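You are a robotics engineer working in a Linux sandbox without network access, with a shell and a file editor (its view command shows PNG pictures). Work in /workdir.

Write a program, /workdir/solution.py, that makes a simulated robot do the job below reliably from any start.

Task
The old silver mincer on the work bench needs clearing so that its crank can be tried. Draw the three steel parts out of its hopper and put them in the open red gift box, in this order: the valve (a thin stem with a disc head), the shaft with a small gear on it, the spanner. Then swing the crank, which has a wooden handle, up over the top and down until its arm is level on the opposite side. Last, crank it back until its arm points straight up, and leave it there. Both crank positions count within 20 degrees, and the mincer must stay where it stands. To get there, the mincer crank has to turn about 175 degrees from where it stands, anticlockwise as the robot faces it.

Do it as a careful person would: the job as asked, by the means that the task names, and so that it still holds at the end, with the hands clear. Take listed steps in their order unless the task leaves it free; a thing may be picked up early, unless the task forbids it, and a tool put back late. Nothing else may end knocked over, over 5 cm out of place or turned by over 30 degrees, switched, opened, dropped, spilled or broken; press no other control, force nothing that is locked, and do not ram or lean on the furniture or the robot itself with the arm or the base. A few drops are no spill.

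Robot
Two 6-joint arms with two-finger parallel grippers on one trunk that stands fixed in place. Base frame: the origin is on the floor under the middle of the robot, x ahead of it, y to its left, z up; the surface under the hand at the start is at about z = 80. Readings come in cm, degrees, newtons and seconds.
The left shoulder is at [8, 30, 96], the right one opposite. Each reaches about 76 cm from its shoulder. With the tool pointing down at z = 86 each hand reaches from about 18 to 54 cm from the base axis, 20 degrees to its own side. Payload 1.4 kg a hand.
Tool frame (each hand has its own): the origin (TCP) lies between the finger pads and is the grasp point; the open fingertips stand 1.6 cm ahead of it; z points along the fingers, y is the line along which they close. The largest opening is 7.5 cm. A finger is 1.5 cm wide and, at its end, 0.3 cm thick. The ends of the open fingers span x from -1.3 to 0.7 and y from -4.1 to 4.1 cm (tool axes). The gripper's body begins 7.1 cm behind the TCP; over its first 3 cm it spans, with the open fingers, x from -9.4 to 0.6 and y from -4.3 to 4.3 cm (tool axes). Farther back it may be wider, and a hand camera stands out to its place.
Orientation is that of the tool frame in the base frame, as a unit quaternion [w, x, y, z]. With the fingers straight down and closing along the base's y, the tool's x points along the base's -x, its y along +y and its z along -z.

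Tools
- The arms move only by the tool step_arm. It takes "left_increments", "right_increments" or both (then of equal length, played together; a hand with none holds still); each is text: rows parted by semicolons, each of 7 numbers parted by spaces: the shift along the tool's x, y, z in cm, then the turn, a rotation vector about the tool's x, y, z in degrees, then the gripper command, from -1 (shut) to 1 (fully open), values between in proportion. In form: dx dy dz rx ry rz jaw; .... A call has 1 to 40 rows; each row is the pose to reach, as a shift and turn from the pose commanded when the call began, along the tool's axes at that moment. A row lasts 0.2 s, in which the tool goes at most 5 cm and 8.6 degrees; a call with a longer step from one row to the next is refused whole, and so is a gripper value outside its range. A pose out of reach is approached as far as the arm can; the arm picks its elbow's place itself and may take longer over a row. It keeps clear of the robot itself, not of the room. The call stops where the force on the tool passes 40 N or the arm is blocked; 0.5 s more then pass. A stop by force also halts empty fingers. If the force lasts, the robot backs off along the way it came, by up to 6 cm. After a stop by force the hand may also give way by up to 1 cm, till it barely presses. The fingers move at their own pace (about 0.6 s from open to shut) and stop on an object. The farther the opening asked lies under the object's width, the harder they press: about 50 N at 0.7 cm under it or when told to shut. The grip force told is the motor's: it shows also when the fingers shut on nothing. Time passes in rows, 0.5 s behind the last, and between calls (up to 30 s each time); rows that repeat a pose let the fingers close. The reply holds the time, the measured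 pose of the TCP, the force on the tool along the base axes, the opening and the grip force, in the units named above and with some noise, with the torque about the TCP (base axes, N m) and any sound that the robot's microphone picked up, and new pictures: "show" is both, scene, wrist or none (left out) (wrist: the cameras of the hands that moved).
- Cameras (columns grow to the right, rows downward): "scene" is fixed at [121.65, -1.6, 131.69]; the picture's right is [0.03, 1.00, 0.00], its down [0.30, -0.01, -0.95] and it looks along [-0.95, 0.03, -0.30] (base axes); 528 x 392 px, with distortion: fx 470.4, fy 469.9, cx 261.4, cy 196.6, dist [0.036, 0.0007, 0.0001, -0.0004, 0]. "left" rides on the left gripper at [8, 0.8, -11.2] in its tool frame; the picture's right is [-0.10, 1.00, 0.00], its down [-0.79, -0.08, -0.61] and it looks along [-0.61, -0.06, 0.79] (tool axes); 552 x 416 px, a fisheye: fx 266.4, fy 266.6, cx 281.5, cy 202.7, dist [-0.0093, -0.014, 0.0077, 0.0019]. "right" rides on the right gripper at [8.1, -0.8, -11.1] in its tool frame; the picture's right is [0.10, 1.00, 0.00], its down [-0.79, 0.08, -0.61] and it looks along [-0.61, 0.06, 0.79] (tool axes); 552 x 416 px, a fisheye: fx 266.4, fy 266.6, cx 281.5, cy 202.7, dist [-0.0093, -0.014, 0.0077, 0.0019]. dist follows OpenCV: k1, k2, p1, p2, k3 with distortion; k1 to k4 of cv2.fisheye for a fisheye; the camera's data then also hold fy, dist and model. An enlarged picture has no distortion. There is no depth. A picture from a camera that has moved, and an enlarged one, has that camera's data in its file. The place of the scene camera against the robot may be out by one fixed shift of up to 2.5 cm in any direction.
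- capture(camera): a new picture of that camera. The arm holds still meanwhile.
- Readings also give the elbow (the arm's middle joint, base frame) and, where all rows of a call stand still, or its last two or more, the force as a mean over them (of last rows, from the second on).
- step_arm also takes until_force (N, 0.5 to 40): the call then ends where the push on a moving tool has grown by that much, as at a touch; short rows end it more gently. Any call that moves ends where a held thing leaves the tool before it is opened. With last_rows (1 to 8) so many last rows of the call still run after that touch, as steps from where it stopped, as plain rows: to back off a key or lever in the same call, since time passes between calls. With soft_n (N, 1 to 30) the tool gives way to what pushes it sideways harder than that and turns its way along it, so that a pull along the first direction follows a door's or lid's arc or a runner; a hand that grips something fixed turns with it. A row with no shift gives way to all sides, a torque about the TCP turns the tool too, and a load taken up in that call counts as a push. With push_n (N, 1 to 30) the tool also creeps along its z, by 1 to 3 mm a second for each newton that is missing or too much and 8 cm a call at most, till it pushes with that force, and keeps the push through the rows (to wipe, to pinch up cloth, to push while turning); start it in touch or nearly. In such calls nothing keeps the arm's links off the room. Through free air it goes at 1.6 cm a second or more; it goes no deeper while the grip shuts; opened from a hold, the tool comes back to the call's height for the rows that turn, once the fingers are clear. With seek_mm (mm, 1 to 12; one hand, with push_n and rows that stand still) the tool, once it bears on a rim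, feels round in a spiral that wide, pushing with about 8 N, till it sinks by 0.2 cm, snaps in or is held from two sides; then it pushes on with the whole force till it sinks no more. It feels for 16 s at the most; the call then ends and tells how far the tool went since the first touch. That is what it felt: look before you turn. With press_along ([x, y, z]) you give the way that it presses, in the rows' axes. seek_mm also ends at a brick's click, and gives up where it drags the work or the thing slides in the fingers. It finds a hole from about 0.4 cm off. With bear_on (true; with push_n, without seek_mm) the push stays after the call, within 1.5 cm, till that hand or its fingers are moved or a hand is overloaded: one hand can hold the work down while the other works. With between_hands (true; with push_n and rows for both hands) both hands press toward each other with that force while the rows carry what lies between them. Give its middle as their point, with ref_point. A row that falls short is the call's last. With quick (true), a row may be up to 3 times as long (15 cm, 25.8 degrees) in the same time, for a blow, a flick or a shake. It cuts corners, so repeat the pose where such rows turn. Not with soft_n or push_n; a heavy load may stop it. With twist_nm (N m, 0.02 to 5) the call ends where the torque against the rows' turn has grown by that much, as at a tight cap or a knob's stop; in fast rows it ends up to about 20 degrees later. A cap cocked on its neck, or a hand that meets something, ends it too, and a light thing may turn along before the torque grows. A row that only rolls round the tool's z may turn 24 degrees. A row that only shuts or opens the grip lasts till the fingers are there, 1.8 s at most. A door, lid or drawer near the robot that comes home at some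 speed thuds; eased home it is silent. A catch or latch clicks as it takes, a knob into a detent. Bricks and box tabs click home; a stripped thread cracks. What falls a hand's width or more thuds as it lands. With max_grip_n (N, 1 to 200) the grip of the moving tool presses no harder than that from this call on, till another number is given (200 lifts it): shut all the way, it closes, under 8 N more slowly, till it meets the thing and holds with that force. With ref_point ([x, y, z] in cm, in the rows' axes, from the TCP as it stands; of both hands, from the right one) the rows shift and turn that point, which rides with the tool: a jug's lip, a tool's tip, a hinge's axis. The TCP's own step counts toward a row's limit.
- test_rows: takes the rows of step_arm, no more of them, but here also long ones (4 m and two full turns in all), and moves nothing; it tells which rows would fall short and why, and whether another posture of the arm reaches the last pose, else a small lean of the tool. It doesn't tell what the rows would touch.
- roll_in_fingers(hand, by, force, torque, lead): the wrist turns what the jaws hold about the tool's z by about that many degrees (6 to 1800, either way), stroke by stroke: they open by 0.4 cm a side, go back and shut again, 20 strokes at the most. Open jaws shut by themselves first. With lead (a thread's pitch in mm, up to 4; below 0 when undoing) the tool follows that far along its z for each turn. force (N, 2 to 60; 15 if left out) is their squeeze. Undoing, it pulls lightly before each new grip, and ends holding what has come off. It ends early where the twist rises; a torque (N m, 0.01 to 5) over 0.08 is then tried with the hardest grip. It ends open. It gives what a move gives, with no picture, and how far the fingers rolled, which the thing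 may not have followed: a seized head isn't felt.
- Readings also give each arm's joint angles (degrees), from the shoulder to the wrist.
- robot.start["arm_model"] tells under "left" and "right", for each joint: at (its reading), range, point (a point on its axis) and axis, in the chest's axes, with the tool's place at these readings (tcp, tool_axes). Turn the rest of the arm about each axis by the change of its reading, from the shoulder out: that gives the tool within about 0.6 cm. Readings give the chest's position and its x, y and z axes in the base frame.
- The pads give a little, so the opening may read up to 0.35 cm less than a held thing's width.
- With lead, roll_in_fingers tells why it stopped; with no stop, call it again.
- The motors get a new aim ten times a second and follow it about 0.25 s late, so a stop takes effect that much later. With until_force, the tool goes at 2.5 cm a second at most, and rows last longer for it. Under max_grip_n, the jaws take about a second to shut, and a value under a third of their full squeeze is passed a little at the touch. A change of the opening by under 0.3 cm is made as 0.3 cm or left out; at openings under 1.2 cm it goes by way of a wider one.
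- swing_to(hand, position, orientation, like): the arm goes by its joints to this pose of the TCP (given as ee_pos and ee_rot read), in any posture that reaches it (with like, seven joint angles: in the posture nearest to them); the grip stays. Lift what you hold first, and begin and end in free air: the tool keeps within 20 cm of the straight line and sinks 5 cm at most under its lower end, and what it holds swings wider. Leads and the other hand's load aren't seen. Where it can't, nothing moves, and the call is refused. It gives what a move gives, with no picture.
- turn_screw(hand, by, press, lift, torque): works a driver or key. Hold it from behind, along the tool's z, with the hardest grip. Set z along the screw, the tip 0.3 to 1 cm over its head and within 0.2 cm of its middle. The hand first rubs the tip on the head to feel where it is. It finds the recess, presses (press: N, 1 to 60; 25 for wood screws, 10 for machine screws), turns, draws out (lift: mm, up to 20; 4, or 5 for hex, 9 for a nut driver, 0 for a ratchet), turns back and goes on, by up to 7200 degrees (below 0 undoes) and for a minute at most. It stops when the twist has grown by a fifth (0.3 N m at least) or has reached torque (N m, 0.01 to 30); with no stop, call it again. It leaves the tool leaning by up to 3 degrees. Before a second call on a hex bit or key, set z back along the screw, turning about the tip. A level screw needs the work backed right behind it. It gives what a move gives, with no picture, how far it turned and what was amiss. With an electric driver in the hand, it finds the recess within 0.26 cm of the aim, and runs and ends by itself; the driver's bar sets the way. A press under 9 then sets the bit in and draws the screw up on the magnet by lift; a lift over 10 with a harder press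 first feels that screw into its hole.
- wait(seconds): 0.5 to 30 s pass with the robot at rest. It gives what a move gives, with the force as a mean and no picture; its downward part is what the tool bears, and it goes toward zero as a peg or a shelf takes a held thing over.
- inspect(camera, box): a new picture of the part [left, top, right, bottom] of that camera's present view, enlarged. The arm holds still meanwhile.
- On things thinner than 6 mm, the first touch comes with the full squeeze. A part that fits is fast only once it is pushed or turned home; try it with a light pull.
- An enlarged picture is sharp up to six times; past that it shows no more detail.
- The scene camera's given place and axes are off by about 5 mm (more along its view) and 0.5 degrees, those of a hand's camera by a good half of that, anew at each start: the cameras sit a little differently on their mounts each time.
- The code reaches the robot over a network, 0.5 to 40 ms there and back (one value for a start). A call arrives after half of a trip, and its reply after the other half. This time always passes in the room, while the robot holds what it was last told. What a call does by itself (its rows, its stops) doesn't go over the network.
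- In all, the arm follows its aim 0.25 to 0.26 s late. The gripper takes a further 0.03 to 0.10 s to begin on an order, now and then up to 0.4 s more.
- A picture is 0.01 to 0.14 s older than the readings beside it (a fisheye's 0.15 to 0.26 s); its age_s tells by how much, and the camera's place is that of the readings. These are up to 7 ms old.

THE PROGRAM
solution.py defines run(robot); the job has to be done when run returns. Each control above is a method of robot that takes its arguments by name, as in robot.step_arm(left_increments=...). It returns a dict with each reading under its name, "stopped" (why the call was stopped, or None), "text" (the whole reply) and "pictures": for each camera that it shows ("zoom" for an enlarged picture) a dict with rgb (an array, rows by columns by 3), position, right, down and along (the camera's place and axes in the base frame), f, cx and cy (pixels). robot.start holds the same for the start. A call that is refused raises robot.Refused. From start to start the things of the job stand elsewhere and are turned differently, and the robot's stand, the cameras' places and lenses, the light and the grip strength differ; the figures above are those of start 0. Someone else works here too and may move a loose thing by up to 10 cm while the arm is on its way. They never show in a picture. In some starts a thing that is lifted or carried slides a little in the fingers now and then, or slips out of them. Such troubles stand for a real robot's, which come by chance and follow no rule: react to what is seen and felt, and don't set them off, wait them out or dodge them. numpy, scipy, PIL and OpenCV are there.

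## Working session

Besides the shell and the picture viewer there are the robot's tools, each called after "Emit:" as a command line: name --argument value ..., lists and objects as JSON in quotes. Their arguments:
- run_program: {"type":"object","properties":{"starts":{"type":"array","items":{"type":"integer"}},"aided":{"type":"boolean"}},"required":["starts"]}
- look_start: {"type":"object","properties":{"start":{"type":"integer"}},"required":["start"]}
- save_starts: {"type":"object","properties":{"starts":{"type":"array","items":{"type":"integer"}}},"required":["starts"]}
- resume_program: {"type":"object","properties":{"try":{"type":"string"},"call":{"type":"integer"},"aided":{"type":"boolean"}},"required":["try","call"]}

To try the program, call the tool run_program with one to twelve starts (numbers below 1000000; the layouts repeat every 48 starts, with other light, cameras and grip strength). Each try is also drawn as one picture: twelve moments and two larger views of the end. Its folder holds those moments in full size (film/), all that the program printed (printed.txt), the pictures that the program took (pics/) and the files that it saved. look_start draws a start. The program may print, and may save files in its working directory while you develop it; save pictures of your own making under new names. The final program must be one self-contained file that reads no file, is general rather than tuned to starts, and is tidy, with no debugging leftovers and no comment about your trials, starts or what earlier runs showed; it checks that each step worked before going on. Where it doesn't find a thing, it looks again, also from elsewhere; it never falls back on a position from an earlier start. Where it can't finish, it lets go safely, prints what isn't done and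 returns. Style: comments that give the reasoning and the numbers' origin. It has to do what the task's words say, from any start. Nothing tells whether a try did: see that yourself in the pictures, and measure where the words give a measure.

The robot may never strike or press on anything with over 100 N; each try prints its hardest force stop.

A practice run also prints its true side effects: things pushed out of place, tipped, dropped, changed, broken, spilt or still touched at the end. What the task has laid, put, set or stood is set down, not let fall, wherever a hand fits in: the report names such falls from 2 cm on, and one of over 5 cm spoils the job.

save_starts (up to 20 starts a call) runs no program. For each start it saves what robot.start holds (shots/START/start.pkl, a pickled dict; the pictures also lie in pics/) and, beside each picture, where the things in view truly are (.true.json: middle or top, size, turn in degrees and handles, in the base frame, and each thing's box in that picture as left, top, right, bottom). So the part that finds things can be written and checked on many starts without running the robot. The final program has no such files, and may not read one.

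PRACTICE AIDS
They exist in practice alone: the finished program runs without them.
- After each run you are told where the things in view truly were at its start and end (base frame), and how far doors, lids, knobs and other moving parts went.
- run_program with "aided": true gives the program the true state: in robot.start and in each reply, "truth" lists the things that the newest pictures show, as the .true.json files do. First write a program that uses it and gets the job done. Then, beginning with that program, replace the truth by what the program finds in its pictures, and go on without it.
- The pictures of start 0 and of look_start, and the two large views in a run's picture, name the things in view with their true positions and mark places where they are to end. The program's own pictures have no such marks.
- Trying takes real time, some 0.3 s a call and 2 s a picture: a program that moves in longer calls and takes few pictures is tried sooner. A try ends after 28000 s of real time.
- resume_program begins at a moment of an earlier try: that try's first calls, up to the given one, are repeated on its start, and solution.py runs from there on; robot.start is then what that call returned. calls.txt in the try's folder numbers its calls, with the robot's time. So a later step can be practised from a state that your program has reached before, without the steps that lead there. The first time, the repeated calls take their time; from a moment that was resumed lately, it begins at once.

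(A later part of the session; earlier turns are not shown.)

Emit:
run_program --starts '[32,33,35,37,38,39]' --aided true

```text
start 32: the program ran to its end; ended at 844 s after 565 calls; force stops 0; side effects: none; picture: runs/042_start32/film.png
truly, at the start (base frame, cm): engine valve middle [63.3, 5.3, 97.8], turned 65.0 degrees; gift box middle [51.0, -39.0, 84.8], turned -120.0 degrees; pinion shaft middle [59.8, 1.8, 98.0], turned 65.0 degrees; old spanner middle [62.0, 5.2, 97.5], turned 65.0 degrees; mincer crank middle [52.6, -6.6, 91.9], turned to -56.8 degrees (shut 0.0, open 360.0); strap drawer middle [55.7, -30.0, 66.9], slid to 0.0 (shut 0.0, open 32.0); tag drawer middle [55.7, 20.5, 66.9], slid to 0.0 (shut 0.0, open 32.0); ribbon bracelet middle [67.5, 29.0, 81.1], turned -90.0 degrees; leather key fob middle [70.0, -25.9, 80.3], turned -90.0 degrees; brown fob key ring middle [70.0, -21.8, 80.3], turned to -0.1 degrees (shut -120.0, open 120.0); mincer ornament middle [65.8, 4.9, 87.8], turned 90.0 degrees; corded bracelet middle [70.0, -44.0, 80.8], turned -90.0 degrees; sponge middle [70.0, 45.0, 81.6]; care card middle [68.5, -12.2, 80.1], turned -90.0 degrees; mincer ring nut middle [67.3, 5.1, 90.7], turned to 0.0 degrees (shut 0.0, open 120.0); leather key fob middle [76.5, -25.9, 80.3], turned -90.0 degrees
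truly, at the end (base frame, cm): engine valve middle [49.2, -40.0, 81.4], turned 74.0 degrees; gift box middle [51.0, -39.0, 84.8], turned -120.0 degrees; pinion shaft middle [52.5, -36.5, 81.5], turned 88.0 degrees; old spanner middle [49.9, -37.9, 81.3], turned 95.0 degrees; mincer crank middle [52.5, 5.6, 102.4], turned to 28.5 degrees (shut 0.0, open 360.0); mincer ornament middle [65.7, 4.8, 87.8], turned 88.0 degrees; ribbon bracelet middle [67.5, 29.0, 81.1], turned -90.0 degrees; mincer ring nut middle [67.3, 4.9, 90.7], turned to 0.0 degrees (shut 0.0, open 120.0); corded bracelet middle [70.0, -44.0, 80.8], turned -90.0 degrees; sponge middle [70.0, 45.0, 81.6]; leather key fob middle [70.0, -25.9, 80.3], turned -90.0 degrees; tag drawer middle [55.7, 20.5, 66.9], slid to 0.0 (shut 0.0, open 32.0); leather strap middle [66.5, -65.0, 80.2], turned -92.0 degrees
truly, parts that move: mincer crank turns from 0 (shut) to 360 (open) degrees: -56.8 at the start, -70.5 to 116.9 on the way, 28.5 at the end; strap drawer slides from 0 (shut) to 320 (open) mm: 0 at the start, 0 to 0 on the way, 0 at the end; tag drawer slides from 0 (shut) to 320 (open) mm: 0 at the start, 0 to 0 on the way, 0 at the end; brown fob key ring turns from -120 (shut) to 120 (open) degrees: -0.1 at the start, -0.1 to -0.1 on the way, -0.1 at the end; mincer ring nut turns from 0 (shut) to 120 (open) degrees: 0 at the start, 0 to 0 on the way, 0 at the end; teal fob key ring turns from -120 (shut) to 120 (open) degrees: -0.1 at the start, -0.1 to -0.1 on the way, -0.1 at the end; brown fob rivet slides from 0 (shut) to 3 (open) mm: 0 at the start, 0 to 0 on the way, 0 at the end; teal fob rivet slides from 0 (shut) to 3 (open) mm: 0 at the start, 0 to 0 on the way, 0 at the end
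Trouble: the part has slipped out of the right hand
Trouble: the valve isn't found
Trouble: the part has slipped out of the right hand
Trouble: the part has slipped out of the right hand
Trouble: the right hand has missed the spanner
Done: the three parts are in the gift box, and the crank has been over and stands upright.

start 33: the program ran to its end; ended at 989 s after 564 calls; force stops 0; side effects: engine valve is still touched; picture: runs/042_start33/film.png
truly, at the start (base frame, cm): engine valve middle [68.3, 5.3, 97.8], turned 65.0 degrees; gift box middle [51.0, -22.3, 84.8], turned -139.0 degrees; pinion shaft middle [64.8, 1.8, 98.0], turned 65.0 degrees; old spanner middle [67.0, 5.2, 97.5], turned 65.0 degrees; mincer crank middle [57.6, -6.6, 91.9], turned to -56.8 degrees (shut 0.0, open 360.0); strap drawer middle [60.7, -30.0, 66.9], slid to 0.0 (shut 0.0, open 32.0); tag drawer middle [60.7, 20.5, 66.9], slid to 0.0 (shut 0.0, open 32.0); ribbon bracelet middle [72.5, 29.0, 81.1], turned -90.0 degrees; leather key fob middle [75.0, -25.9, 80.3], turned -90.0 degrees; mincer ornament middle [70.8, 4.9, 87.8], turned 90.0 degrees; corded bracelet middle [75.0, -44.0, 80.8], turned -90.0 degrees; care card middle [73.5, -12.2, 80.1], turned -90.0 degrees; sponge middle [75.0, 45.0, 81.6]; mincer ring nut middle [72.3, 5.1, 90.7], turned to 0.0 degrees (shut 0.0, open 120.0); leather key fob middle [81.5, -25.9, 80.3], turned -90.0 degrees; ribbon bracelet middle [82.5, -35.0, 81.2], turned -90.0 degrees
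truly, at the end (base frame, cm): gift box middle [51.0, -22.3, 84.8], turned -139.0 degrees; pinion shaft middle [64.8, 1.8, 98.0], turned 65.0 degrees; old spanner middle [67.0, 5.2, 97.5], turned 65.0 degrees; mincer crank middle [57.6, -6.6, 91.8], turned to -57.0 degrees (shut 0.0, open 360.0); ribbon bracelet middle [72.5, 29.0, 81.1], turned -90.0 degrees; mincer ornament middle [70.8, 4.9, 87.8], turned 90.0 degrees; corded bracelet middle [75.0, -44.0, 80.8], turned -90.0 degrees; mincer ring nut middle [72.3, 5.1, 90.7], turned to 0.0 degrees (shut 0.0, open 120.0); sponge middle [75.0, 45.0, 81.6]; leather key fob middle [75.0, -25.9, 80.3], turned -90.0 degrees; brown fob key ring middle [75.0, -21.8, 80.3], turned to -0.1 degrees (shut -120.0, open 120.0); leather strap middle [71.5, -65.0, 80.2], turned -92.0 degrees; strap drawer middle [60.7, -30.0, 66.9], slid to 0.0 (shut 0.0, open 32.0); ribbon bracelet middle [82.5, -35.0, 81.2], turned -90.0 degrees; tag drawer middle [60.7, 20.5, 66.9], slid to 0.0 (shut 0.0, open 32.0)
truly, parts that move: mincer crank turns from 0 (shut) to 360 (open) degrees: -56.8 at the start, -57 to -56.8 on the way, -57 at the end; strap drawer slides from 0 (shut) to 320 (open) mm: 0 at the start, 0 to 0 on the way, 0 at the end; tag drawer slides from 0 (shut) to 320 (open) mm: 0 at the start, 0 to 0 on the way, 0 at the end; mincer ring nut turns from 0 (shut) to 120 (open) degrees: 0 at the start, 0 to 0 on the way, 0 at the end; brown fob rivet slides from 0 (shut) to 3 (open) mm: 0 at the start, 0 to 0 on the way, 0 at the end; brown fob key ring turns from -120 (shut) to 120 (open) degrees: -0.1 at the start, -0.1 to -0.1 on the way, -0.1 at the end; teal fob key ring turns from -120 (shut) to 120 (open) degrees: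 -0.1 at the start, -0.1 to -0.1 on the way, -0.1 at the end
Trouble: the part has slipped out of the right hand
Trouble: the valve isn't found
Trouble: the valve isn't found
Trouble: the valve isn't found
Trouble: the valve isn't found
Trouble: the valve isn't found
Not done: the valve into the gift box; the shaft into the gift box; the spanner into the gift box; the crank over to level; the crank back to upright

start 35: the program ran to its end; ended at 1253 s after 798 calls; force stops 0; side effects: none; picture: runs/042_start35/film.png
truly, at the start (base frame, cm): engine valve middle [73.3, 10.3, 97.8], turned 65.0 degrees; gift box middle [50.4, -23.1, 84.8], turned -93.0 degrees; pinion shaft middle [69.8, 6.8, 98.0], turned 65.0 degrees; old spanner middle [72.0, 10.2, 97.5], turned 65.0 degrees; mincer crank middle [62.6, -1.6, 91.9], turned to -56.8 degrees (shut 0.0, open 360.0); tag drawer middle [65.7, 25.5, 66.9], slid to 0.0 (shut 0.0, open 32.0); strap drawer middle [65.7, -25.0, 66.9], slid to 0.0 (shut 0.0, open 32.0); mincer ornament middle [75.8, 9.9, 87.8], turned 90.0 degrees; ribbon bracelet middle [77.5, 34.0, 81.1], turned -90.0 degrees; corded bracelet middle [80.0, -39.0, 80.8], turned -90.0 degrees; leather key fob middle [80.0, -20.9, 80.3], turned -90.0 degrees; mincer ring nut middle [77.3, 10.1, 90.7], turned to 0.0 degrees (shut 0.0, open 120.0)
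truly, at the end (base frame, cm): engine valve middle [49.7, -22.4, 81.4], turned 109.0 degrees; gift box middle [50.4, -23.4, 84.8], turned -93.0 degrees; pinion shaft middle [50.0, -24.8, 81.6], turned 66.0 degrees; old spanner middle [65.9, -0.6, 80.2], turned 39.0 degrees; mincer crank middle [62.5, -1.5, 89.3], turned to -69.6 degrees (shut 0.0, open 360.0); mincer ornament middle [75.8, 9.9, 87.8], turned 90.0 degrees; mincer ring nut middle [77.3, 10.1, 90.7], turned to 0.0 degrees (shut 0.0, open 120.0); ribbon bracelet middle [77.5, 34.0, 81.1], turned -90.0 degrees; corded bracelet middle [80.0, -39.0, 80.8], turned -90.0 degrees; leather strap middle [76.5, -60.0, 80.2], turned -92.0 degrees; tag drawer middle [65.7, 25.5, 66.9], slid to 0.0 (shut 0.0, open 32.0); sponge middle [80.0, 50.0, 81.6]; leather strap middle [82.0, -58.0, 80.2], turned -90.0 degrees; box lid middle [89.2, 31.0, 83.2], turned -86.0 degrees
truly, parts that move: mincer crank turns from 0 (shut) to 360 (open) degrees: -56.8 at the start, -69.6 to -56.8 on the way, -69.6 at the end; tag drawer slides from 0 (shut) to 320 (open) mm: 0 at the start, 0 to 0 on the way, 0 at the end; strap drawer slides from 0 (shut) to 320 (open) mm: 0 at the start, 0 to 0 on the way, 0 at the end; mincer ring nut turns from 0 (shut) to 120 (open) degrees: 0 at the start, 0 to 0 on the way, 0 at the end; brown fob key ring turns from -120 (shut) to 120 (open) degrees: -0.1 at the start, -0.1 to -0.1 on the way, -0.1 at the end; brown fob rivet slides from 0 (shut) to 3 (open) mm: 0 at the start, 0 to 0 on the way, 0 at the end; teal fob rivet slides from 0 (shut) to 3 (open) mm: 0 at the start, 0 to 0 on the way, 0 at the end; teal fob key ring turns from -120 (shut) to 120 (open) degrees: -0.1 at the start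, -0.1 to -0.1 on the way, -0.1 at the end
Trouble: the part has slipped out of the right hand
Trouble: the valve isn't found
Trouble: the part has slipped out of the right hand
Trouble: the shaft isn't found
Trouble: the shaft isn't found
Trouble: the shaft isn't found
Trouble: the part has slipped out of the right hand
Trouble: the spanner lies where no hand can take it
Trouble: the spanner lies where no hand can take it
Trouble: the spanner lies where no hand can take it
Trouble: the spanner lies where no hand can take it
Trouble: the spanner lies where no hand can take it
Not done: the spanner into the gift box; the crank over to level; the crank back to upright

start 37: the program ran to its end; ended at 971 s after 559 calls; force stops 0; side effects: engine valve on the floor; picture: runs/042_start37/film.png
truly, at the start (base frame, cm): engine valve middle [68.3, 5.3, 97.8], turned 65.0 degrees; gift box middle [55.9, -28.2, 84.8], turned -122.0 degrees; pinion shaft middle [64.8, 1.8, 98.0], turned 65.0 degrees; old spanner middle [67.0, 5.2, 97.5], turned 65.0 degrees; mincer crank middle [57.6, -6.6, 91.9], turned to -56.8 degrees (shut 0.0, open 360.0); strap drawer middle [60.7, -30.0, 66.9], slid to 0.0 (shut 0.0, open 32.0); tag drawer middle [60.7, 20.5, 66.9], slid to 0.0 (shut 0.0, open 32.0); ribbon bracelet middle [72.5, 29.0, 81.1], turned -90.0 degrees; leather key fob middle [75.0, -25.9, 80.3], turned -90.0 degrees; mincer ornament middle [70.8, 4.9, 87.8], turned 90.0 degrees; corded bracelet middle [75.0, -44.0, 80.8], turned -90.0 degrees; sponge middle [75.0, 45.0, 81.6]; care card middle [73.5, -12.2, 80.1], turned -90.0 degrees; mincer ring nut middle [72.3, 5.1, 90.7], turned to 0.0 degrees (shut 0.0, open 120.0); leather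 key fob middle [81.5, -25.9, 80.3], turned -90.0 degrees; ribbon bracelet middle [82.5, -35.0, 81.2], turned -90.0 degrees
truly, at the end (base frame, cm): gift box middle [55.9, -28.2, 84.8], turned -122.0 degrees; pinion shaft middle [64.9, 1.8, 98.0], turned 65.0 degrees; old spanner middle [67.0, 5.2, 97.5], turned 65.0 degrees; mincer crank middle [57.6, -6.5, 88.6], turned to -72.7 degrees (shut 0.0, open 360.0); ribbon bracelet middle [72.5, 29.0, 81.1], turned -90.0 degrees; mincer ornament middle [70.8, 4.9, 87.8], turned 90.0 degrees; corded bracelet middle [75.0, -44.0, 80.8], turned -90.0 degrees; mincer ring nut middle [72.3, 5.1, 90.7], turned to 0.0 degrees (shut 0.0, open 120.0); sponge middle [75.0, 45.0, 81.6]; leather key fob middle [75.0, -25.9, 80.3], turned -90.0 degrees; leather strap middle [71.5, -65.0, 80.2], turned -92.0 degrees; tag drawer middle [60.7, 20.5, 66.9], slid to 0.0 (shut 0.0, open 32.0); strap drawer middle [60.7, -30.0, 66.9], slid to 0.0 (shut 0.0, open 32.0); ribbon bracelet middle [82.5, -35.0, 81.2], turned -90.0 degrees
truly, parts that move: mincer crank turns from 0 (shut) to 360 (open) degrees: -56.8 at the start, -72.7 to -56.8 on the way, -72.7 at the end; strap drawer slides from 0 (shut) to 320 (open) mm: 0 at the start, 0 to 0 on the way, 0 at the end; tag drawer slides from 0 (shut) to 320 (open) mm: 0 at the start, 0 to 0 on the way, 0 at the end; mincer ring nut turns from 0 (shut) to 120 (open) degrees: 0 at the start, 0 to 0 on the way, 0 at the end; brown fob rivet slides from 0 (shut) to 3 (open) mm: 0 at the start, 0 to 0 on the way, 0 at the end; brown fob key ring turns from -120 (shut) to 120 (open) degrees: -0.1 at the start, -0.1 to -0.1 on the way, -0.1 at the end; teal fob key ring turns from -120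 (shut) to 120 (open) degrees: -0.1 at the start, -0.1 to -0.1 on the way, -0.1 at the end; teal fob rivet slides from 0 (shut) to 3 (open) mm: 0 at the start, 0 to 0 on the way, 0 at the end
Trouble: the part has slipped out of the right hand
Trouble: the valve isn't found
Trouble: the valve isn't found
Trouble: the valve isn't found
Trouble: the valve isn't found
Trouble: the valve isn't found
Not done: the valve into the gift box; the shaft into the gift box; the spanner into the gift box; the crank over to level; the crank back to upright

start 38: the program ran to its end; ended at 1014 s after 586 calls; force stops 0; side effects: none; picture: runs/042_start38/film.png
truly, at the start (base frame, cm): engine valve middle [68.3, 0.3, 97.8], turned 65.0 degrees; gift box middle [53.5, -40.7, 84.8], turned 74.0 degrees; pinion shaft middle [64.8, -3.2, 98.0], turned 65.0 degrees; old spanner middle [67.0, 0.2, 97.5], turned 65.0 degrees; mincer crank middle [57.6, -11.6, 91.9], turned to -56.8 degrees (shut 0.0, open 360.0); strap drawer middle [60.7, -35.0, 66.9], slid to 0.0 (shut 0.0, open 32.0); tag drawer middle [60.7, 15.5, 66.9], slid to 0.0 (shut 0.0, open 32.0); ribbon bracelet middle [72.5, 24.0, 81.1], turned -90.0 degrees; leather key fob middle [75.0, -30.9, 80.3], turned -90.0 degrees; care card middle [73.5, -17.2, 80.1], turned -90.0 degrees; sponge middle [75.0, 40.0, 81.6]; corded bracelet middle [75.0, -49.0, 80.8], turned -90.0 degrees; mincer ornament middle [70.8, -0.1, 87.8], turned 90.0 degrees; leather key fob middle [81.5, -30.9, 80.3], turned -90.0 degrees; mincer ring nut middle [72.3, 0.1, 90.7], turned to 0.0 degrees (shut 0.0, open 120.0); ribbon bracelet middle [82.5, -40.0, 81.2], turned -90.0 degrees
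truly, at the end (base frame, cm): engine valve middle [71.2, -14.5, 81.1], turned -35.0 degrees; gift box middle [53.5, -40.7, 84.8], turned 74.0 degrees; pinion shaft middle [64.8, -3.2, 98.0], turned 65.0 degrees; old spanner middle [67.0, 0.2, 97.5], turned 65.0 degrees; mincer crank middle [57.6, -11.6, 91.9], turned to -56.9 degrees (shut 0.0, open 360.0); ribbon bracelet middle [72.5, 24.0, 81.1], turned -90.0 degrees; sponge middle [75.0, 40.0, 81.6]; corded bracelet middle [75.0, -49.0, 80.8], turned -90.0 degrees; mincer ornament middle [70.8, -0.1, 87.8], turned 90.0 degrees; leather key fob middle [75.0, -30.9, 80.3], turned -90.0 degrees; mincer ring nut middle [72.3, 0.1, 90.7], turned to 0.0 degrees (shut 0.0, open 120.0); strap drawer middle [60.7, -35.0, 66.9], slid to 0.0 (shut 0.0, open 32.0); ribbon bracelet middle [82.5, -40.0, 81.2], turned -90.0 degrees
truly, parts that move: mincer crank turns from 0 (shut) to 360 (open) degrees: -56.8 at the start, -56.9 to -56.8 on the way, -56.9 at the end; strap drawer slides from 0 (shut) to 320 (open) mm: 0 at the start, 0 to 0 on the way, 0 at the end; tag drawer slides from 0 (shut) to 320 (open) mm: 0 at the start, 0 to 0 on the way, 0 at the end; mincer ring nut turns from 0 (shut) to 120 (open) degrees: 0 at the start, 0 to 0 on the way, 0 at the end; brown fob key ring turns from -120 (shut) to 120 (open) degrees: -0.1 at the start, -0.1 to -0.1 on the way, -0.1 at the end; brown fob rivet slides from 0 (shut) to 3 (open) mm: 0 at the start, 0 to 0 on the way, 0 at the end
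Trouble: the part has slipped out of the right hand
Trouble: the valve isn't found
Trouble: the valve isn't found
Trouble: the valve isn't found
Trouble: the valve isn't found
Trouble: the valve isn't found
Not done: the valve into the gift box; the shaft into the gift box; the spanner into the gift box; the crank over to level; the crank back to upright

start 39: the program ran to its end; ended at 284 s after 186 calls; force stops 0; side effects: none; picture: runs/042_start39/film.png
truly, at the start (base frame, cm): engine valve middle [73.3, 0.3, 97.8], turned 65.0 degrees; gift box middle [64.0, -38.2, 84.8], turned 47.0 degrees; pinion shaft middle [69.8, -3.2, 98.0], turned 65.0 degrees; old spanner middle [72.0, 0.2, 97.5], turned 65.0 degrees; mincer crank middle [62.6, -11.6, 91.9], turned to -56.8 degrees (shut 0.0, open 360.0); strap drawer middle [65.7, -35.0, 66.9], slid to 0.0 (shut 0.0, open 32.0); tag drawer middle [65.7, 15.5, 66.9], slid to 0.0 (shut 0.0, open 32.0); ribbon bracelet middle [77.5, 24.0, 81.1], turned -90.0 degrees; leather key fob middle [80.0, -30.9, 80.3], turned -90.0 degrees; care card middle [78.5, -17.2, 80.1], turned -90.0 degrees; sponge middle [80.0, 40.0, 81.6]; mincer ornament middle [75.8, -0.1, 87.8], turned 90.0 degrees
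truly, at the end (base frame, cm): engine valve middle [73.9, 0.3, 95.6], turned 68.0 degrees; gift box middle [64.0, -38.2, 84.8], turned 47.0 degrees; pinion shaft middle [69.8, -3.2, 98.0], turned 65.0 degrees; old spanner middle [72.0, 0.2, 97.5], turned 65.0 degrees; mincer crank middle [62.6, -11.6, 91.8], turned to -57.0 degrees (shut 0.0, open 360.0); ribbon bracelet middle [77.5, 24.0, 81.1], turned -90.0 degrees; corded bracelet middle [80.0, -49.0, 80.8], turned -90.0 degrees; sponge middle [80.0, 40.0, 81.6]; brown fob rivet middle [80.0, -29.5, 81.0], slid to 0.0 (shut 0.0, open 0.3); leather key fob middle [80.0, -30.9, 80.3], turned -90.0 degrees; mincer ornament middle [75.8, -0.1, 87.8], turned 90.0 degrees; brown fob key ring middle [80.0, -26.8, 80.3], turned to -0.1 degrees (shut -120.0, open 120.0); mincer ring nut middle [77.3, 0.1, 90.7], turned to 0.0 degrees (shut 0.0, open 120.0); strap drawer middle [65.7, -35.0, 66.9], slid to 0.0 (shut 0.0, open 32.0); ribbon bracelet middle [87.5, -40.0, 81.2], turned -90.0 degrees; leather key fob middle [86.5, -30.9, 80.3], turned -90.0 degrees
truly, parts that move: mincer crank turns from 0 (shut) to 360 (open) degrees: -56.8 at the start, -57 to -56.8 on the way, -57 at the end; strap drawer slides from 0 (shut) to 320 (open) mm: 0 at the start, 0 to 0 on the way, 0 at the end; tag drawer slides from 0 (shut) to 320 (open) mm: 0 at the start, 0 to 0 on the way, 0 at the end; mincer ring nut turns from 0 (shut) to 120 (open) degrees: 0 at the start, 0 to 0 on the way, 0 at the end; brown fob key ring turns from -120 (shut) to 120 (open) degrees: -0.1 at the start, -0.1 to -0.1 on the way, -0.1 at the end; brown fob rivet slides from 0 (shut) to 3 (open) mm: 0 at the start, 0 to 0 on the way, 0 at the end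; teal fob rivet slides from 0 (shut) to 3 (open) mm: 0 at the start, 0 to 0 on the way, 0 at the end; press ram slides from 0 (shut) to 30 (open) mm: 0 at the start, 0 to 0 on the way, 0 at the end
Trouble: stopped in row 6 (left hand): the held thing left the tool; the commanded pose is now the measured one
Trouble: the valve isn't where it was in the hopper
Trouble: the valve isn't found
Trouble: the valve leans where no hand can take it
Trouble: the valve leans where no hand can take it
Trouble: the valve leans where no hand can take it
Not done: the valve into the gift box; the shaft into the gift box; the spanner into the gift box; the crank over to level; the crank back to upright
```

```bash
cd /workdir; python dev/sm.py 042_start32 042_start35 042_start38 042_start39 | cut -c1-260; grep -n -A22 "> draw valve" runs/042_start39/log.txt | head -40 | cut -c1-170
```

```text
== 042_start32
   62.3 FAULT drop valve at [ -4.1  -10.19  14.5 ]
   62.3 STOP the part has slipped out of the right hand [ 51.99  -4.94 105.38]
   255.1 TROUBLE in find_part Trouble("the valve isn't found")
   298.1 NOTE find_part ('valve at [66.88 12.22 80.93] axis [0.95 0.28 0.14]', 'bench')
   298.1 FAULT grasp [11.25  6.95] yaw 16 left at -0.5 open 2.5 False z [ 0.59 -0.13 -0.8 ] 0s
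   326.1 NOTE set_down valve at [43.5  12.99 81.03] axis [0.69 0.71 0.13]
   346.9 NOTE find_part ('valve at [43.41 12.74 81.06] axis [0.65 0.75 0.15]', 'bench')
   346.9 FAULT grasp [-12.15   7.74] yaw 49 right at -0.2 open 2.5 True z [ 0.29  0.33 -0.9 ] 0s
   437.6 FAULT drop shaft at [-6.18 -8.52 14.21]
   437.6 STOP the part has slipped out of the right hand [ 49.58  -3.16 105.33]
   467.7 NOTE find_part ('shaft at [45.11 -6.1  81.1 ] axis [ 0.87  0.49 -0.02]', 'bench')
   467.7 FAULT grasp [-10.49 -11.27] yaw 29 right at -0.7 open 4.4 True z [ 0.44  0.11 -0.89] 0s
   556.0 FAULT drop spanner at [-2.83 -9.92 14.9 ]
   556.0 STOP the part has slipped out of the right hand [ 52.39  -4.69 105.34]
   611.2 NOTE find_part ('spanner at [49.81  3.71 80.23] axis [ 0.41 -0.91 -0.03]', 'bench')
   611.2 FAULT grasp [-5.53 -1.62] yaw -66 right at -4.6 open 2.9 False z [ 0.14  0.02 -0.99] 0s
   628.8 TROUBLE in pick_up Trouble('the right hand has missed the spanner')
   669.8 NOTE find_part ('spanner at [49.85  3.98 80.28] axis [ 0.37 -0.93  0.  ]', 'bench')
   669.8 FAULT grasp [-5.61 -1.32] yaw -68 left at -1.7 open 2.9 False z [ 0.28 -0.55 -0.79] 0s
   695.7 NOTE set_down spanner at [43.63  1.08 80.5 ] axis [0.98 0.18 0.01]
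   719.1 NOTE find_part ('spanner at [43.56  0.93 80.07] axis [ 0.98  0.18 -0.02]', 'bench')
   719.1 FAULT grasp [-11.94  -4.28] yaw 10 right at -1.4 open 2.9 True z [ 0.43  0.08 -0.9 ] 0s
    find_crank 5.5 -3.0 -3.2 -3.4 -8.1 -8.0 -7.6 36.5 91.0 | laying 0.88 0.91 0.77 0.87 0.82 0.94 | search_floor False True False False | dist #164:25 #179:53 #197:34 #232:19 #233:19 #293:22 #294:19 #301:27 #321:29 #322:20 #329:30 #345:31 | descend 0.2 -0.0 -0
    see_mincer 31(#223 chi1) 30(#276 chi2) 29(#308 chi2) 30(#366 chi1) 26(#394 chi4)
    see_loose 11(#298 chi9) 11(#326 chi6)
== 042_start35
   62.1 FAULT drop valve at [ -3.29 -10.01  14.15]
   62.1 STOP the part has slipped out of the right hand [ 61.55   0.44 104.99]
   239.6 TROUBLE in find_part Trouble("the valve isn't found")
   263.1 NOTE find_part ('valve at [66.52 17.29 81.07] axis [ 0.97 -0.18  0.16]', 'bench')
   263.1 FAULT grasp [1.8  6.76] yaw -10 left at -0.4 open 2.5 False z [ 0.48 -0.32 -0.82] 0s
   298.9 NOTE set_down valve at [52.82 18.18 81.37] axis [0.72 0.68 0.15]
   321.0 NOTE find_part ('valve at [54.7  19.16 81.14] axis [0.75 0.65 0.12]', 'bench')
   321.0 FAULT grasp [-10.18   8.95] yaw 41 right at -5.1 open 2.5 False z [ 0.43  0.45 -0.79] 0s
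   347.3 NOTE set_down valve at [53.75  2.39 81.44] axis [0.81 0.57 0.14]
   354.2 NOTE find_part ('valve at [52.21  3.12 80.99] axis [0.71 0.7  0.13]', 'bench')
   354.2 FAULT grasp [-13.22  -7.13] yaw 45 right at -0.2 open 2.5 True z [ 0.31  0.31 -0.9 ] 0s
   451.8 FAULT drop shaft at [ -4.62 -22.14  14.85]
   451.8 STOP the part has slipped out of the right hand [ 60.69 -11.53 105.17]
   496.9 NOTE find_part ('shaft at [ 56.07 -12.28  81.11] axis [-0.93 -0.35  0.05]', 'bench')
   496.9 FAULT grasp [ -9.3  -22.59] yaw -159 right at 5.0 open 2.9 False z [ 0.58 -0.29 -0.76] 1s
   520.7 NOTE set_down shaft at [53.11  2.36 81.39] axis [-0.81 -0.59  0.04]
   673.5 TROUBLE in find_part Trouble("the shaft isn't found")
   841.9 TROUBLE in find_part Trouble("the shaft isn't found")
   1013.1 TROUBLE in find_part Trouble("the shaft isn't found")
   1030.7 NOTE find_part ('shaft at [53.75  2.09 81.03] axis [ 0.85  0.53 -0.01]', 'bench')
   1030.7 FAULT grasp [-11.61  -8.48] yaw 32 right at -0.5 open 4.4 True z [ 0.37  0.23 -0.9 ] 0s
   1126.9 FAULT drop spanner at [-4.38 -9.77 15.08]
   1126.9 STOP the part has slipped out of the right hand [ 60.46   0.8  105.01]
   1163.5 NOTE find_part ('spanner at [65.61  0.96 80.23] axis [-0.66  0.75  0.03]', 'bench')
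   1163.5 FAULT nograsp [  0.21 -10.  ] 131.24116579911194
   1163.5 TROUBLE in pick_up Trouble('the spanner lies where no hand can take it')
   1184.7 NOTE find_part ('spanner at [65.64  0.93 80.25] axis [-0.66  0.75  0.02]', 'bench')
   1184.7 FAULT nograsp [  0.31 -10.01] 131.25462954115764
   1184.7 TROUBLE in pick_up Trouble('the spanner lies where no hand can take it')
   1205.5 NOTE find_part ('spanner at [65.74  0.97 80.19] axis [-0.66  0.75  0.02]', 'bench')
   1205.5 FAULT nograsp [  0.33 -10.09] 131.62390393864774
   1205.5 TROUBLE in pick_up Trouble('the spanner lies where no hand can take it')
   1226.2 NOTE find_part ('spanner at [65.76  0.94 80.23] axis [-0.66  0.75  0.02]', 'bench')
   1226.2 FAULT nograsp [  0.37 -10.15] 131.4162416389364
   1226.2 TROUBLE in pick_up Trouble('the spanner lies where no hand can take it')
   1246.6 NOTE find_part ('spanner at [65.78  1.04 80.23] axis [-0.66  0.75  0.02]', 'bench')
   1246.6 FAULT nograsp [  0.41 -10.  ] 131.48740524407867
   1246.6 TROUBLE in pick_up Trouble('the spanner lies where no hand can take it')
    find_crank 6.0 -7.0 -6.9 -6.8 -7.4 -7.7 -7.3 -7.3 -7.2 -7.4 -7.1 -7.6 | laying 0.86 0.9 0.8 0.86 0.8 | search_floor False True False False False False | dist #143:35 #159:52 #167:33 #185:41 #229:18 #253:10 #512:13 #513:24 #530:10 #569:25 #581:24 #593:20 #6
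    see_loose 31(#231 chi2) 32(#233 chi0)
    see_held 53(#207 chi20)
== 042_start38
   66.1 FAULT drop valve at [ -3.46 -22.1   13.98]
   66.1 STOP the part has slipped out of the right hand [ 57.13 -21.8  105.12]
   261.9 TROUBLE in find_part Trouble("the valve isn't found")
   445.6 TROUBLE in find_part Trouble("the valve isn't found")
   634.0 TROUBLE in find_part Trouble("the valve isn't found")
   820.6 TROUBLE in find_part Trouble("the valve isn't found")
   1010.8 TROUBLE in find_part Trouble("the valve isn't found")
    find_crank 5.5 6.7 6.0 6.0 6.8 6.4 | laying 0.85 | search_floor False False False False False | dist #271:10 #272:17
    see_loose 21(#276 chi11)
== 042_start39
   35.3 STOP stopped in row 6 (left hand): the held thing left the tool; the commanded pose is now the measured one [ 76.5    4.07 106.44]
   35.3 TROUBLE in ease_out Trouble('stopped in row 6 (left hand): the held thing left the tool; the commanded pose is now the measured one')
   35.3 TROUBLE in draw Trouble('stopped in row 6 (left hand): the held thing left the tool; the commanded pose is now the measured one')
   63.2 TROUBLE in draw Trouble("the valve isn't where it was in the hopper")
   227.4 TROUBLE in find_part Trouble("the valve isn't found")
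   251.1 NOTE find_part ('valve at [74.66  0.7  96.16] axis [ 0.6  -0.47  0.65]', 'seated')
   251.1 TROUBLE in draw Trouble('the valve leans where no hand can take it')
   261.3 TROUBLE in draw Trouble('the valve leans where no hand can take it')
   276.2 TROUBLE in draw Trouble('the valve leans where no hand can take it')
    find_crank 4.6 4.9 5.1 6.1 6.7 6.8 | search_floor False | dist #129:29
    see_seated 14(#30 chi3)
27:> draw valve
28-      24.9 l n10 p [ 68.45   5.82 102.53] w 7.50/7.5 g 0 F [-9.7  3.4  0.9] lead [ 0.01  1.26 -0.93 -0.75  0.11 -0.38]  
29-      25.6 l n1 p [ 68.58   5.94 102.44] w 7.50/7.5 g 0 F [ 0.7 -0.6  2.3] lead [ 0.29  1.18  0.07 -0.56 -0.35 -0.55]  
30-  move left draw [ 68.56   6.08 102.3 ] err [ 0.02 -0.14  0.14] 0.4 slack 6.8
31-  fit 15 see_mincer q 0.47 n 624 score 197 d [-0.27 -0.03  0.55] [-1.27 -1.21  0.72] chi 3.9 (1.1s)
32-  fit 16 see_seated q 0.57 n 102 score 43 d [-0.   -0.01  0.06] [ 0.56 -0.11 -0.07] chi 0.2 (0.1s)
33-      27.8 l n2 p [ 73.26   3.89 102.43] w 7.50/7.5 g 0 F [-13.5   5.3  -0.8] lead [-0.14  0.62  0.19 -0.51  0.36 -0.52]  
34-  move left draw [ 73.07   3.92 102.37] err [ 0.19 -0.04  0.07] 0.2 slack 4.3
35-  fit 18 see_mincer q 0.45 n 566 score 165 d [-0.07 -0.61  0.45] [0.04 0.58 0.54] chi 5.2 (1.1s)
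36-  fit 19 see_seated q 0.59 n 83 score 36 d [ 0.01 -0.01  0.08] [ 0.23  0.06 -0.11] chi 0.3 (0.1s)
37-      30.0 l n1 p [ 73.59   4.15 101.93] w 5.90/5.9 g 0 F [-7.7  2.9 -0.3] lead [-0.17  0.6   0.05 -0.36  0.39 -0.52]  
38-      31.3 l n4 p [ 75.6    2.5  102.57] w 5.90/5.9 g 0 F [-7.2  3.5 -0.1] lead [-0.2   1.1  -1.05  0.91  0.17 -0.47]  
39-      32.0 l n1 p [ 75.63   2.49 102.33] w 5.90/5.9 g 0 F [-11.7   3.7   0.7] lead [-0.3   0.9  -0.82  0.82 -0.24  0.11]  
40-  move left draw [ 75.61   2.53 102.42] err [ 0.02 -0.03 -0.09] 0.1 slack 1.5
41-      33.4 l n1 p [ 75.52   2.27 102.36] w 3.22/0.0 g 57 F [-3.6  1.9  1.2] lead [-0.14  0.97 -0.9   0.82 -0.14  0.21]  
42-> ease_out left [0.19 0.4  0.9 ] (2, 2, 2, 3, 3, 4, 4, 5)
43-      35.3 l n7 p [ 76.02   3.18 103.72] w 3.22/0.0 g 56 F [-7.2  1.8 -2.5] lead [ 0.4  -0.33 -0.88 -1.79  0.35 -0.15]  
44-STOP stopped in row 6 (left hand): the held thing left the tool; the commanded pose is now the measured one [ 76.5    4.07 106.44]
45-TROUBLE in ease_out Trouble('stopped in row 6 (left hand): the held thing left the tool; the commanded pose is now the measured one')
46-TROUBLE in draw Trouble('stopped in row 6 (left hand): the held thing left the tool; the commanded pose is now the measured one')
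47-> survey
48-      39.9 l n1 p [ 76.49   4.06 106.56] w 2.00/2.0 g 0 F [-5.9  1.7 -1.6] lead [ 0.05  0.11 -0.09  0.13 -0.08 -0.02]  
49-      44.2 l n18 p [ 53.02  29.99 107.93] w 2.00/2.0 g 0 F [-7.3 -0.9 -5.7] lead [ 0.1   0.42 -0.76  0.62  0.23  0.41]  
--
67:> draw valve
68-      61.8 l n10 p [ 68.31   5.56 101.97] w 7.46/7.5 g 0 F [-7.3  3.   0.3] lead [ 0.01  0.11 -0.07 -0.39 -0.06 -0.26]  
69-      62.5 l n1 p [ 68.33   5.75 101.82] w 7.46/7.5 g 0 F [-0.8 -0.5 -3.7] lead [ 0.27 -1.43  0.03 -0.07 -0.57 -0.19]  
70-      63.2 l n1 p [ 68.31   5.75 102.62] w 7.46/7.5 g 0 F [ 5.8 -2.3 -0.8] lead [ 0.18 -1.49  0.93 -0.12 -0.27 -0.32]  
71-  move left draw [ 68.28   5.84 102.35] err [ 0.03 -0.08  0.27] 0.7 slack 6.6
72-  fit 29 see_mincer q 0.40 n 618 score 151 d [0.1  0.47 0.32] [-0.53 -0.98  0.67] chi 2.6 (1.1s)
73-  fit 30 see_seated q 0.14 n 75 score -2 d [-0.2  -0.49  0.19] [ 2.67 -1.14 -0.08] chi 2.7 (0.1s)
74-TROUBLE in draw Trouble("the valve isn't where it was in the hopper")
75-> survey
76-      65.2 l n1 p [ 68.17   5.47 102.35] w 7.46/7.5 g 0 F [ 5.1 -1.9 -0.2] lead [ 0.19 -1.48  0.89 -0.09 -0.36 -0.24]  
77-      69.1 l n17 p [ 52.92  30.34 108.11] w 7.46/7.5 g 0 F [-0.8 -0.4 -0.5] lead [-0.03  0.15 -0.21  0.24  0.46  0.26]  
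78-      69.8 l n1 p [ 52.93  30.35 108.1 ] w 7.46/7.5 g 0 F [-3.8 -0.5 -1.9] lead [-0.05  0.13 -0.2   0.26  0.47  0.25]  
79-      70.5 r n1 p [ 39.94 -30.14 107.61] w 7.50/7.5 g 0 F [ 3.3 -0.3  1.6] lead [ 0.5   0.02 -0.96  1.71 -0.79  1.04]  
80-      73.8 r n14 p [ 53.2  -41.57 108.23] w 7.50/7.5 g 0 F [-6.7  1.9 -3.5] lead [-0.48  0.3  -0.13 -0.37  0.02  0.31]  
81-      74.6 r n1 p [ 53.2  -41.57 108.23] w 7.50/7.5 g 0 F [-4.7  1.7 -2.2] lead [-0.53  0.21  0.04 -0.54  0.18  0.33]  
82-      76.5 l n7 p [ 50.13  12.08 104.89] w 7.46/7.5 g 0 F [0.5 0.5 3.6] lead [ 0.04  0.61  0.18  0.09  0.15 -0.18]  
```

```bash
cd /workdir; cat src/b_vision.py; grep -n -A40 "NOTE set_down shaft" runs/042_start35/log.txt | cut -c1-150 | grep -v " [lr] n"
```

```text
# -------------------------------------------------------------------- vision
# Bare steel takes the colour of whatever it mirrors, so things are found by their outlines: a shape's
# outline is laid over the picture's edges and moved until the two agree.

BINS = 12  # edge directions, 15 degrees apart


class View:
    """A picture with its camera; correction moves the camera from where it is read to where it is."""

    def __init__(self, picture, correction=np.eye(4)):
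        axes = np.array([picture["right"], picture["down"], picture["along"]], float).T
        self.pose = correction @ pose(picture["position"], Rotation.from_matrix(axes).as_matrix())
        self.rgb = picture["rgb"]
        self.shades = blurred(np.log(self.rgb.astype(np.float32) + 25), 0.9)  # steps in these don't depend on the light
        self.focal = np.array([picture["f"], picture.get("fy", picture["f"])])
        self.centre = np.array([picture["cx"], picture["cy"]])
        self.fisheye = picture.get("model") == "fisheye"
        terms = picture.get("dist", [0, 0])[:4 if self.fisheye else 2]
        self.distortion = np.r_[terms[::-1], 1]  # a polynomial in the squared radius
        self.maps = {}

    @property
    def eye(self):
        return self.pose[:3, 3]

    def project(self, points):
        local = (points - self.eye) @ self.pose[:3, :3]
        off, depth = norm(local[..., :2], axis=-1, keepdims=True) + 1e-9, local[..., 2:]
        r = np.arctan2(off, depth) if self.fisheye else off / np.maximum(depth, 0.01)
        r = r * np.polyval(self.distortion, np.minimum(r * r, 2))
        return self.centre + self.focal * local[..., :2] / off * r

    def rays(self, pixels):
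        flat = (np.asarray(pixels, float) - self.centre) / self.focal
        r = off = norm(flat, axis=-1, keepdims=True) + 1e-9
        for _ in range(6):
            r = off / np.polyval(self.distortion, r * r)
        angle = r if self.fisheye else np.arctan(r)
        return np.concatenate([flat / off * np.sin(angle), np.cos(angle)], -1) @ self.pose[:3, :3].T

    def on_level(self, pixels, height):
        """Where the pixels' rays meet a level plane; rays that don't go down end far away."""
        rays = self.rays(pixels)
        return self.eye + rays * (height - self.eye[2]) / np.minimum(rays[..., 2:], -1e-3)

    def shows(self, pixels):
        return ((pixels > 2) & (pixels < np.array(self.rgb.shape[1::-1]) - 3)).all(-1)

    def read(self, image, pixels, *layer):
        """The image's values at the pixels, zero outside."""
        column, row = np.moveaxis(np.rint(pixels).astype(int), -1, 0)
        height, width = self.rgb.shape[:2]
        return image[(*layer, row.clip(0, height - 1), column.clip(0, width - 1))] * self.shows(pixels)

    def thin_edges(self):
        """Edge strength from 0 to 1 for each direction, whatever the light and the grain."""
        grey = self.shades.mean(2, keepdims=True)
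        image = grey + 2 * (self.shades - grey)  # colour steps count double, as shadows make none
        gx, gy = cv2.Sobel(image, -1, 1, 0) / 8, cv2.Sobel(image, -1, 0, 1) / 8
        xx, yy, xy = (blurred(term.mean(2), 0.6) for term in (gx * gx, gy * gy, gx * gy))
        slope, angle = np.sqrt(np.hypot(xx - yy, 2 * xy)), np.arctan2(2 * xy, xx - yy) / 2
        rows, columns = np.indices(slope.shape, dtype=np.float32)
        before, after = (cv2.remap(slope, columns + k * np.cos(angle), rows + k * np.sin(angle), cv2.INTER_LINEAR)
                         for k in (-1, 1))
        grain = max(0.008, 2 * np.median(slope))
        strength = slope ** 2 / (slope ** 2 + grain ** 2 + 0.5 * blurred(slope ** 2, 4))
        strength *= (slope >= before) & (slope > after)
        return np.float32([strength * np.maximum(np.cos(2 * (angle - k * np.pi / BINS)), 0) ** 4
                           for k in range(BINS)])

    def edges(self, blur=0.7):
        """The edges, widened by blur pixels. Wide ones lose their local mean, so that clutter earns nothing."""
        if not self.maps:
            self.maps[0] = self.thin_edges()
        if blur not in self.maps:
            layers = [np.minimum(blurred(layer, blur) * blur * np.sqrt(2 * np.pi), 1) for layer in self.maps[0]]
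            if blur > 1:
                layers = [layer - 0.7 * blurred(layer, 4 * blur) for layer in layers]
            self.maps[blur] = np.float32(layers)
        return self.maps[blur]

    def clear_of(self, points, screens):
        """Which points no screen, a (shape, pose) pair, hides."""
        clear = np.ones(len(points), bool)
        for shape, T in screens:
            eye, local = apply(inv(T), self.eye), apply(inv(T), points)
            clear &= shape.first_hit(eye, unit(local - eye)) > norm(local - eye, axis=1)
        return clear

    def open_pixels(self, screens):
        """A mask of the pixels that show none of the screens, nor their outlines."""
        rows, columns = np.indices(self.rgb.shape[:2])[:, 2::4, 2::4]
        clear = self.clear_of(self.eye + 1000 * self.rays(np.stack([columns, rows], -1).reshape(-1, 2)), screens)
        mask = cv2.erode(np.uint8(clear.reshape(rows.shape)), np.ones((3, 3)))
        return cv2.resize(mask, self.rgb.shape[1::-1], interpolation=cv2.INTER_NEAREST)


def blurred(image, sigma):
    return cv2.GaussianBlur(image, (0, 0), sigma)


class Match:
    """A shape's outline in a view, at the pose guess nudged by d about centre."""

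    def __init__(self, view, shape, guess, centre, screens, d):
        self.view, self.shape, self.guess, self.centre, self.screens, self.d = view, shape, guess, centre, screens, d
        self.points = self.along = self.covariance = self.quality = self.score = self.count = None

    @property
    def pose(self):
        return nudged(self.guess, self.d, self.centre)

    def sample(self, spacing):
        T = self.pose
        points, along = self.shape.outline(apply(inv(T), self.view.eye), spacing / self.view.focal[0])
        clear = self.view.clear_of(apply(T, points), self.screens) & (points[:, 2] > self.shape.cut)
        self.points, self.along = points[clear], along[clear]

    def trace(self):
        """The outline's points in the room and in the picture, their normals and those normals' bins."""
        T = self.pose
        points = apply(T, self.points)
        pixels = self.view.project(points)
        normals = unit(self.view.project(apply(T, self.points + 0.01 * self.along)) - pixels)[:, ::-1] * [1, -1]
        bins = np.rint(np.arctan2(normals[:, 1], normals[:, 0]) / np.pi * BINS).astype(int) % BINS
        return points, pixels, normals, bins

    def across(self, steps):
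        """The edge strength on short lines across the outline."""
        _, pixels, normals, bins = self.trace()
        return self.view.read(self.view.edges(), pixels[:, None] + steps[:, None] * normals[:, None], bins[:, None])

    def refine(self, prior, reaches):
        """Gauss-Newton steps that draw each point to the edges within some pixels' reach of it."""
        self.sample(4)
        for reach in reaches:
            points, pixels, normals, _ = self.trace()
            slide = np.stack([((self.view.project(points + 0.01 * axis) - pixels) * normals).sum(1) / 0.01
                              for axis in np.eye(3)], 1)
            J = np.hstack([slide, np.cross(points - self.centre - self.d[:3], slide)])
            step = 0.5 if reach < 2 else 1
            steps = np.arange(-np.ceil(3 * reach), np.ceil(3 * reach) + 0.1, step)
            pull = self.across(steps) ** 2 * np.exp(-steps ** 2 / (2 * reach ** 2)) * step
            total = pull.sum(1)
            weighted = J.T * total / (total + 0.15) / (4 + reach ** 2)  # a clear edge is good to 2 px
            self.covariance = inv(weighted @ J + prior)
            # The window shortens every offset by about a quarter, which the 1.3 makes up for.
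            self.d = self.d + self.covariance @ (1.3 * weighted @ (pull @ steps / (total + 1e-9)) - prior @ self.d)
        found = self.across(np.array([-1.0, 0, 1])).max(1).sum()
        self.count = self.view.shows(self.trace()[1]).sum()
        self.quality = found / max(self.count, 1)
        self.score = found - 0.15 * self.count - self.d @ prior @ self.d / 2  # clutter alone gives 0.15 a point

    def distinctness(self):
        """How well a steel part stands out: its edges' strength times the square of its contrast, for the worse of
        its wide and its slim stretch. Wood grain has edges but no contrast, and a rim has no wide stretch."""
        points, pixels, normals, _ = self.trace()
        aside = 0.13 * self.view.focal[0] / norm(points - self.view.eye, axis=1, keepdims=True) * normals  # 1.3 mm
        shades, colours = np.moveaxis(self.view.shades, 2, 0), np.arange(3)[:, None]
        step = np.abs(self.view.read(shades, pixels + aside, colours) - self.view.read(shades, pixels - aside, colours))
        contrast = np.minimum(step.max(0) / 0.4, 1) * self.view.shows(pixels + aside) * self.view.shows(pixels - aside)
        edges, wide = self.across(np.array([-1.0, 0, 1])).max(1), norm(self.points[:, :2], axis=1) > 0.7
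        return min(edges[on].mean() * contrast[on].mean() ** 2 if on.sum() > 12 else 0 for on in (wide, ~wide))


def fit(view, shape, guess, centre, doubt, screens=(), draws=4000, finalists=8):
    """The best Match near guess; doubt is the covariance of the nudge about centre."""
    prior, blur = inv(doubt), 4 if view.focal[0] < 500 else 7
    rough = Match(view, shape, guess, centre, screens, np.zeros(6))
    rough.sample(7)
    points, _, _, bins = rough.trace()
    rng = np.random.default_rng(0)  # some draws go far afield, in case the guess is worse than it is thought to be
    nudges = rng.multivariate_normal(np.zeros(6), doubt, draws) * rng.uniform(0.8, 2, (draws, 1))
    scores = np.concatenate([
        view.read(view.edges(blur), view.project(points + d[..., :3] + np.cross(d[..., 3:], points - centre)),
                  bins).sum(1) for d in np.array_split(nudges[:, None], 1 + draws // 500)])
    scores -= ((nudges @ prior) * nudges).sum(1) / 2
    spots, chosen = view.project(centre + nudges[:, :3]), []
    for i in np.argsort(-scores)[:400]:  # no more than four finalists to a spot, so that rivals get their turn
        if len(chosen) < finalists and sum(norm(spots[i] - spots[j]) < 2 * blur for j in chosen) < 4:
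            chosen.append(i)
    matches = [Match(view, shape, guess, centre, screens, nudges[i]) for i in chosen]
    for match in matches:
        match.refine(prior, [blur] * 3 + [0.7 * blur] * 3)
        match.refine(prior, [2.5, 2.5, 2, 2, 1.5, 1.5, 1.2, 1.2])
    return max(matches, key=lambda match: match.score)


def likeliest(view, shape, poses, screens, count=10):
    """Of very many poses of a slender shape, each seen about along its x, those that agree best with the edges.
    Their ends lie 1.5 cm apart at least."""
    points, along = shape.outline(-100 * X, 0.005)
    edges = view.edges(3) * view.open_pixels(screens)
    scores = []
    for T in np.array_split(poses, 1 + len(poses) // 1000):
        turned = T[:, :3, :3].transpose(0, 2, 1)
        at = points @ turned + T[:, None, :3, 3]
        pixels = view.project(at)
        way = view.project(at + 0.01 * along @ turned) - pixels
        bins = np.rint(np.arctan2(way[..., 1], way[..., 0]) / np.pi * BINS + BINS / 2).astype(int) % BINS
        scores.extend(view.read(edges, pixels, bins).sum(1))
    ends, chosen = np.array([[0, 0, 5, 1], [0, 0, -5, 1]]).T, []
    for T in poses[np.argsort(scores)[::-1][:1000]]:
        if len(chosen) < count and all(norm((T - other) @ ends, axis=0).max() > 1.5 for other in chosen):
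            chosen.append(T)
    return chosen


661:NOTE set_down shaft at [53.11  2.36 81.39] axis [-0.81 -0.59  0.04]
662-> find_part shaft
663-> search_bench left [52.95  6.   80.  ] shaft
665-  move left search_bench [ 38.7   13.28 108.  ] err [-0.21  0.13  0.14] 0.2 slack 1.0
666-DIST 236 0.01 [60.14  8.29 81.15]
667-  fit 236 search_part q 0.20 n 223 score 10 d [0.01 0.1  0.01] [-0.46 -0.33  7.82] chi 2.6 (0.8s)
668-DIST 237 0.00 [60.13  8.62 81.14]
669-  fit 237 search_part q 0.21 n 227 score 13 d [ 0.01  0.42 -0.  ] [-0.69 -0.11  7.4 ] chi 2.7 (0.2s)
671-  move left search_bench [ 51.28  30.   108.  ] err [0.13 0.06 0.11] 0.3 slack 5.5
672-> search_bench right [52.95  6.   80.  ] shaft
674-  move right search_bench [ 33.9  -8.6 108. ] err [ 0.06 -0.15 -0.01] 0.4 slack 3.0
675-DIST 240 0.00 [61.26  5.66 81.2 ]
676-  fit 240 search_part q 0.24 n 231 score 20 d [0.4  0.31 0.05] [ 0.25  0.83 -0.54] chi 1.0 (0.8s)
677-DIST 241 0.00 [61.26  5.74 81.15]
678-  fit 241 search_part q 0.30 n 229 score 35 d [0.39 0.39 0.  ] [-0.05 -0.14  1.67] chi 0.6 (0.2s)
680-  move right search_bench [ 51.28 -42.   108.  ] err [ 0.24 -0.17  0.18] 0.7 slack 5.5
681-> search_bench right [ 52.95 -12.    80.  ] shaft
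683-  move right search_bench [ 38.01 -17.73 108.  ] err [-0.12 -0.13 -0.28] 0.3 slack 1.3
684-DIST 244 0.00 [59.85 -5.82 81.14]
685-  fit 244 search_part q 0.27 n 238 score 29 d [-0.58 -0.03 -0.02] [0.06 0.34 2.29] chi 0.9 (0.8s)
686-DIST 245 0.00 [59.77 -5.   81.13]
687-  fit 245 search_part q 0.27 n 238 score 28 d [-0.66  0.8  -0.03] [-0.33  1.45  1.51] chi 2.8 (0.2s)
689-  move right search_bench [ 51.28 -42.   108.  ] err [-0.08  0.08  0.16] 0.4 slack 5.5
690-> search_bench left [70.95  6.   80.  ] shaft
692-  move left search_bench [ 48.44  14.32 108.  ] err [-0.09 -0.1  -0.1 ] 0.3 slack 1.9
693-DIST 248 0.01 [79.83 -4.53 81.24]
694-  fit 248 search_part q 0.29 n 239 score 32 d [0.66 0.17 0.09] [-1.97  0.16 -2.18] chi 3.4 (0.8s)
695-DIST 249 0.01 [79.84 -4.49 81.23]
696-  fit 249 search_part q 0.30 n 234 score 33 d [0.67 0.21 0.08] [-2.12  0.14 -0.7 ] chi 3.4 (0.2s)
698-  move left search_bench [ 51.28  30.   108.  ] err [-0.03  0.06 -0.24] 0.2 slack 5.5
699-> search_hopper shaft
701-  move left search_hopper [ 48.7   22.23 104.54] err [ 0.05  0.13 -0.29] 0.2 slack 7.7
```

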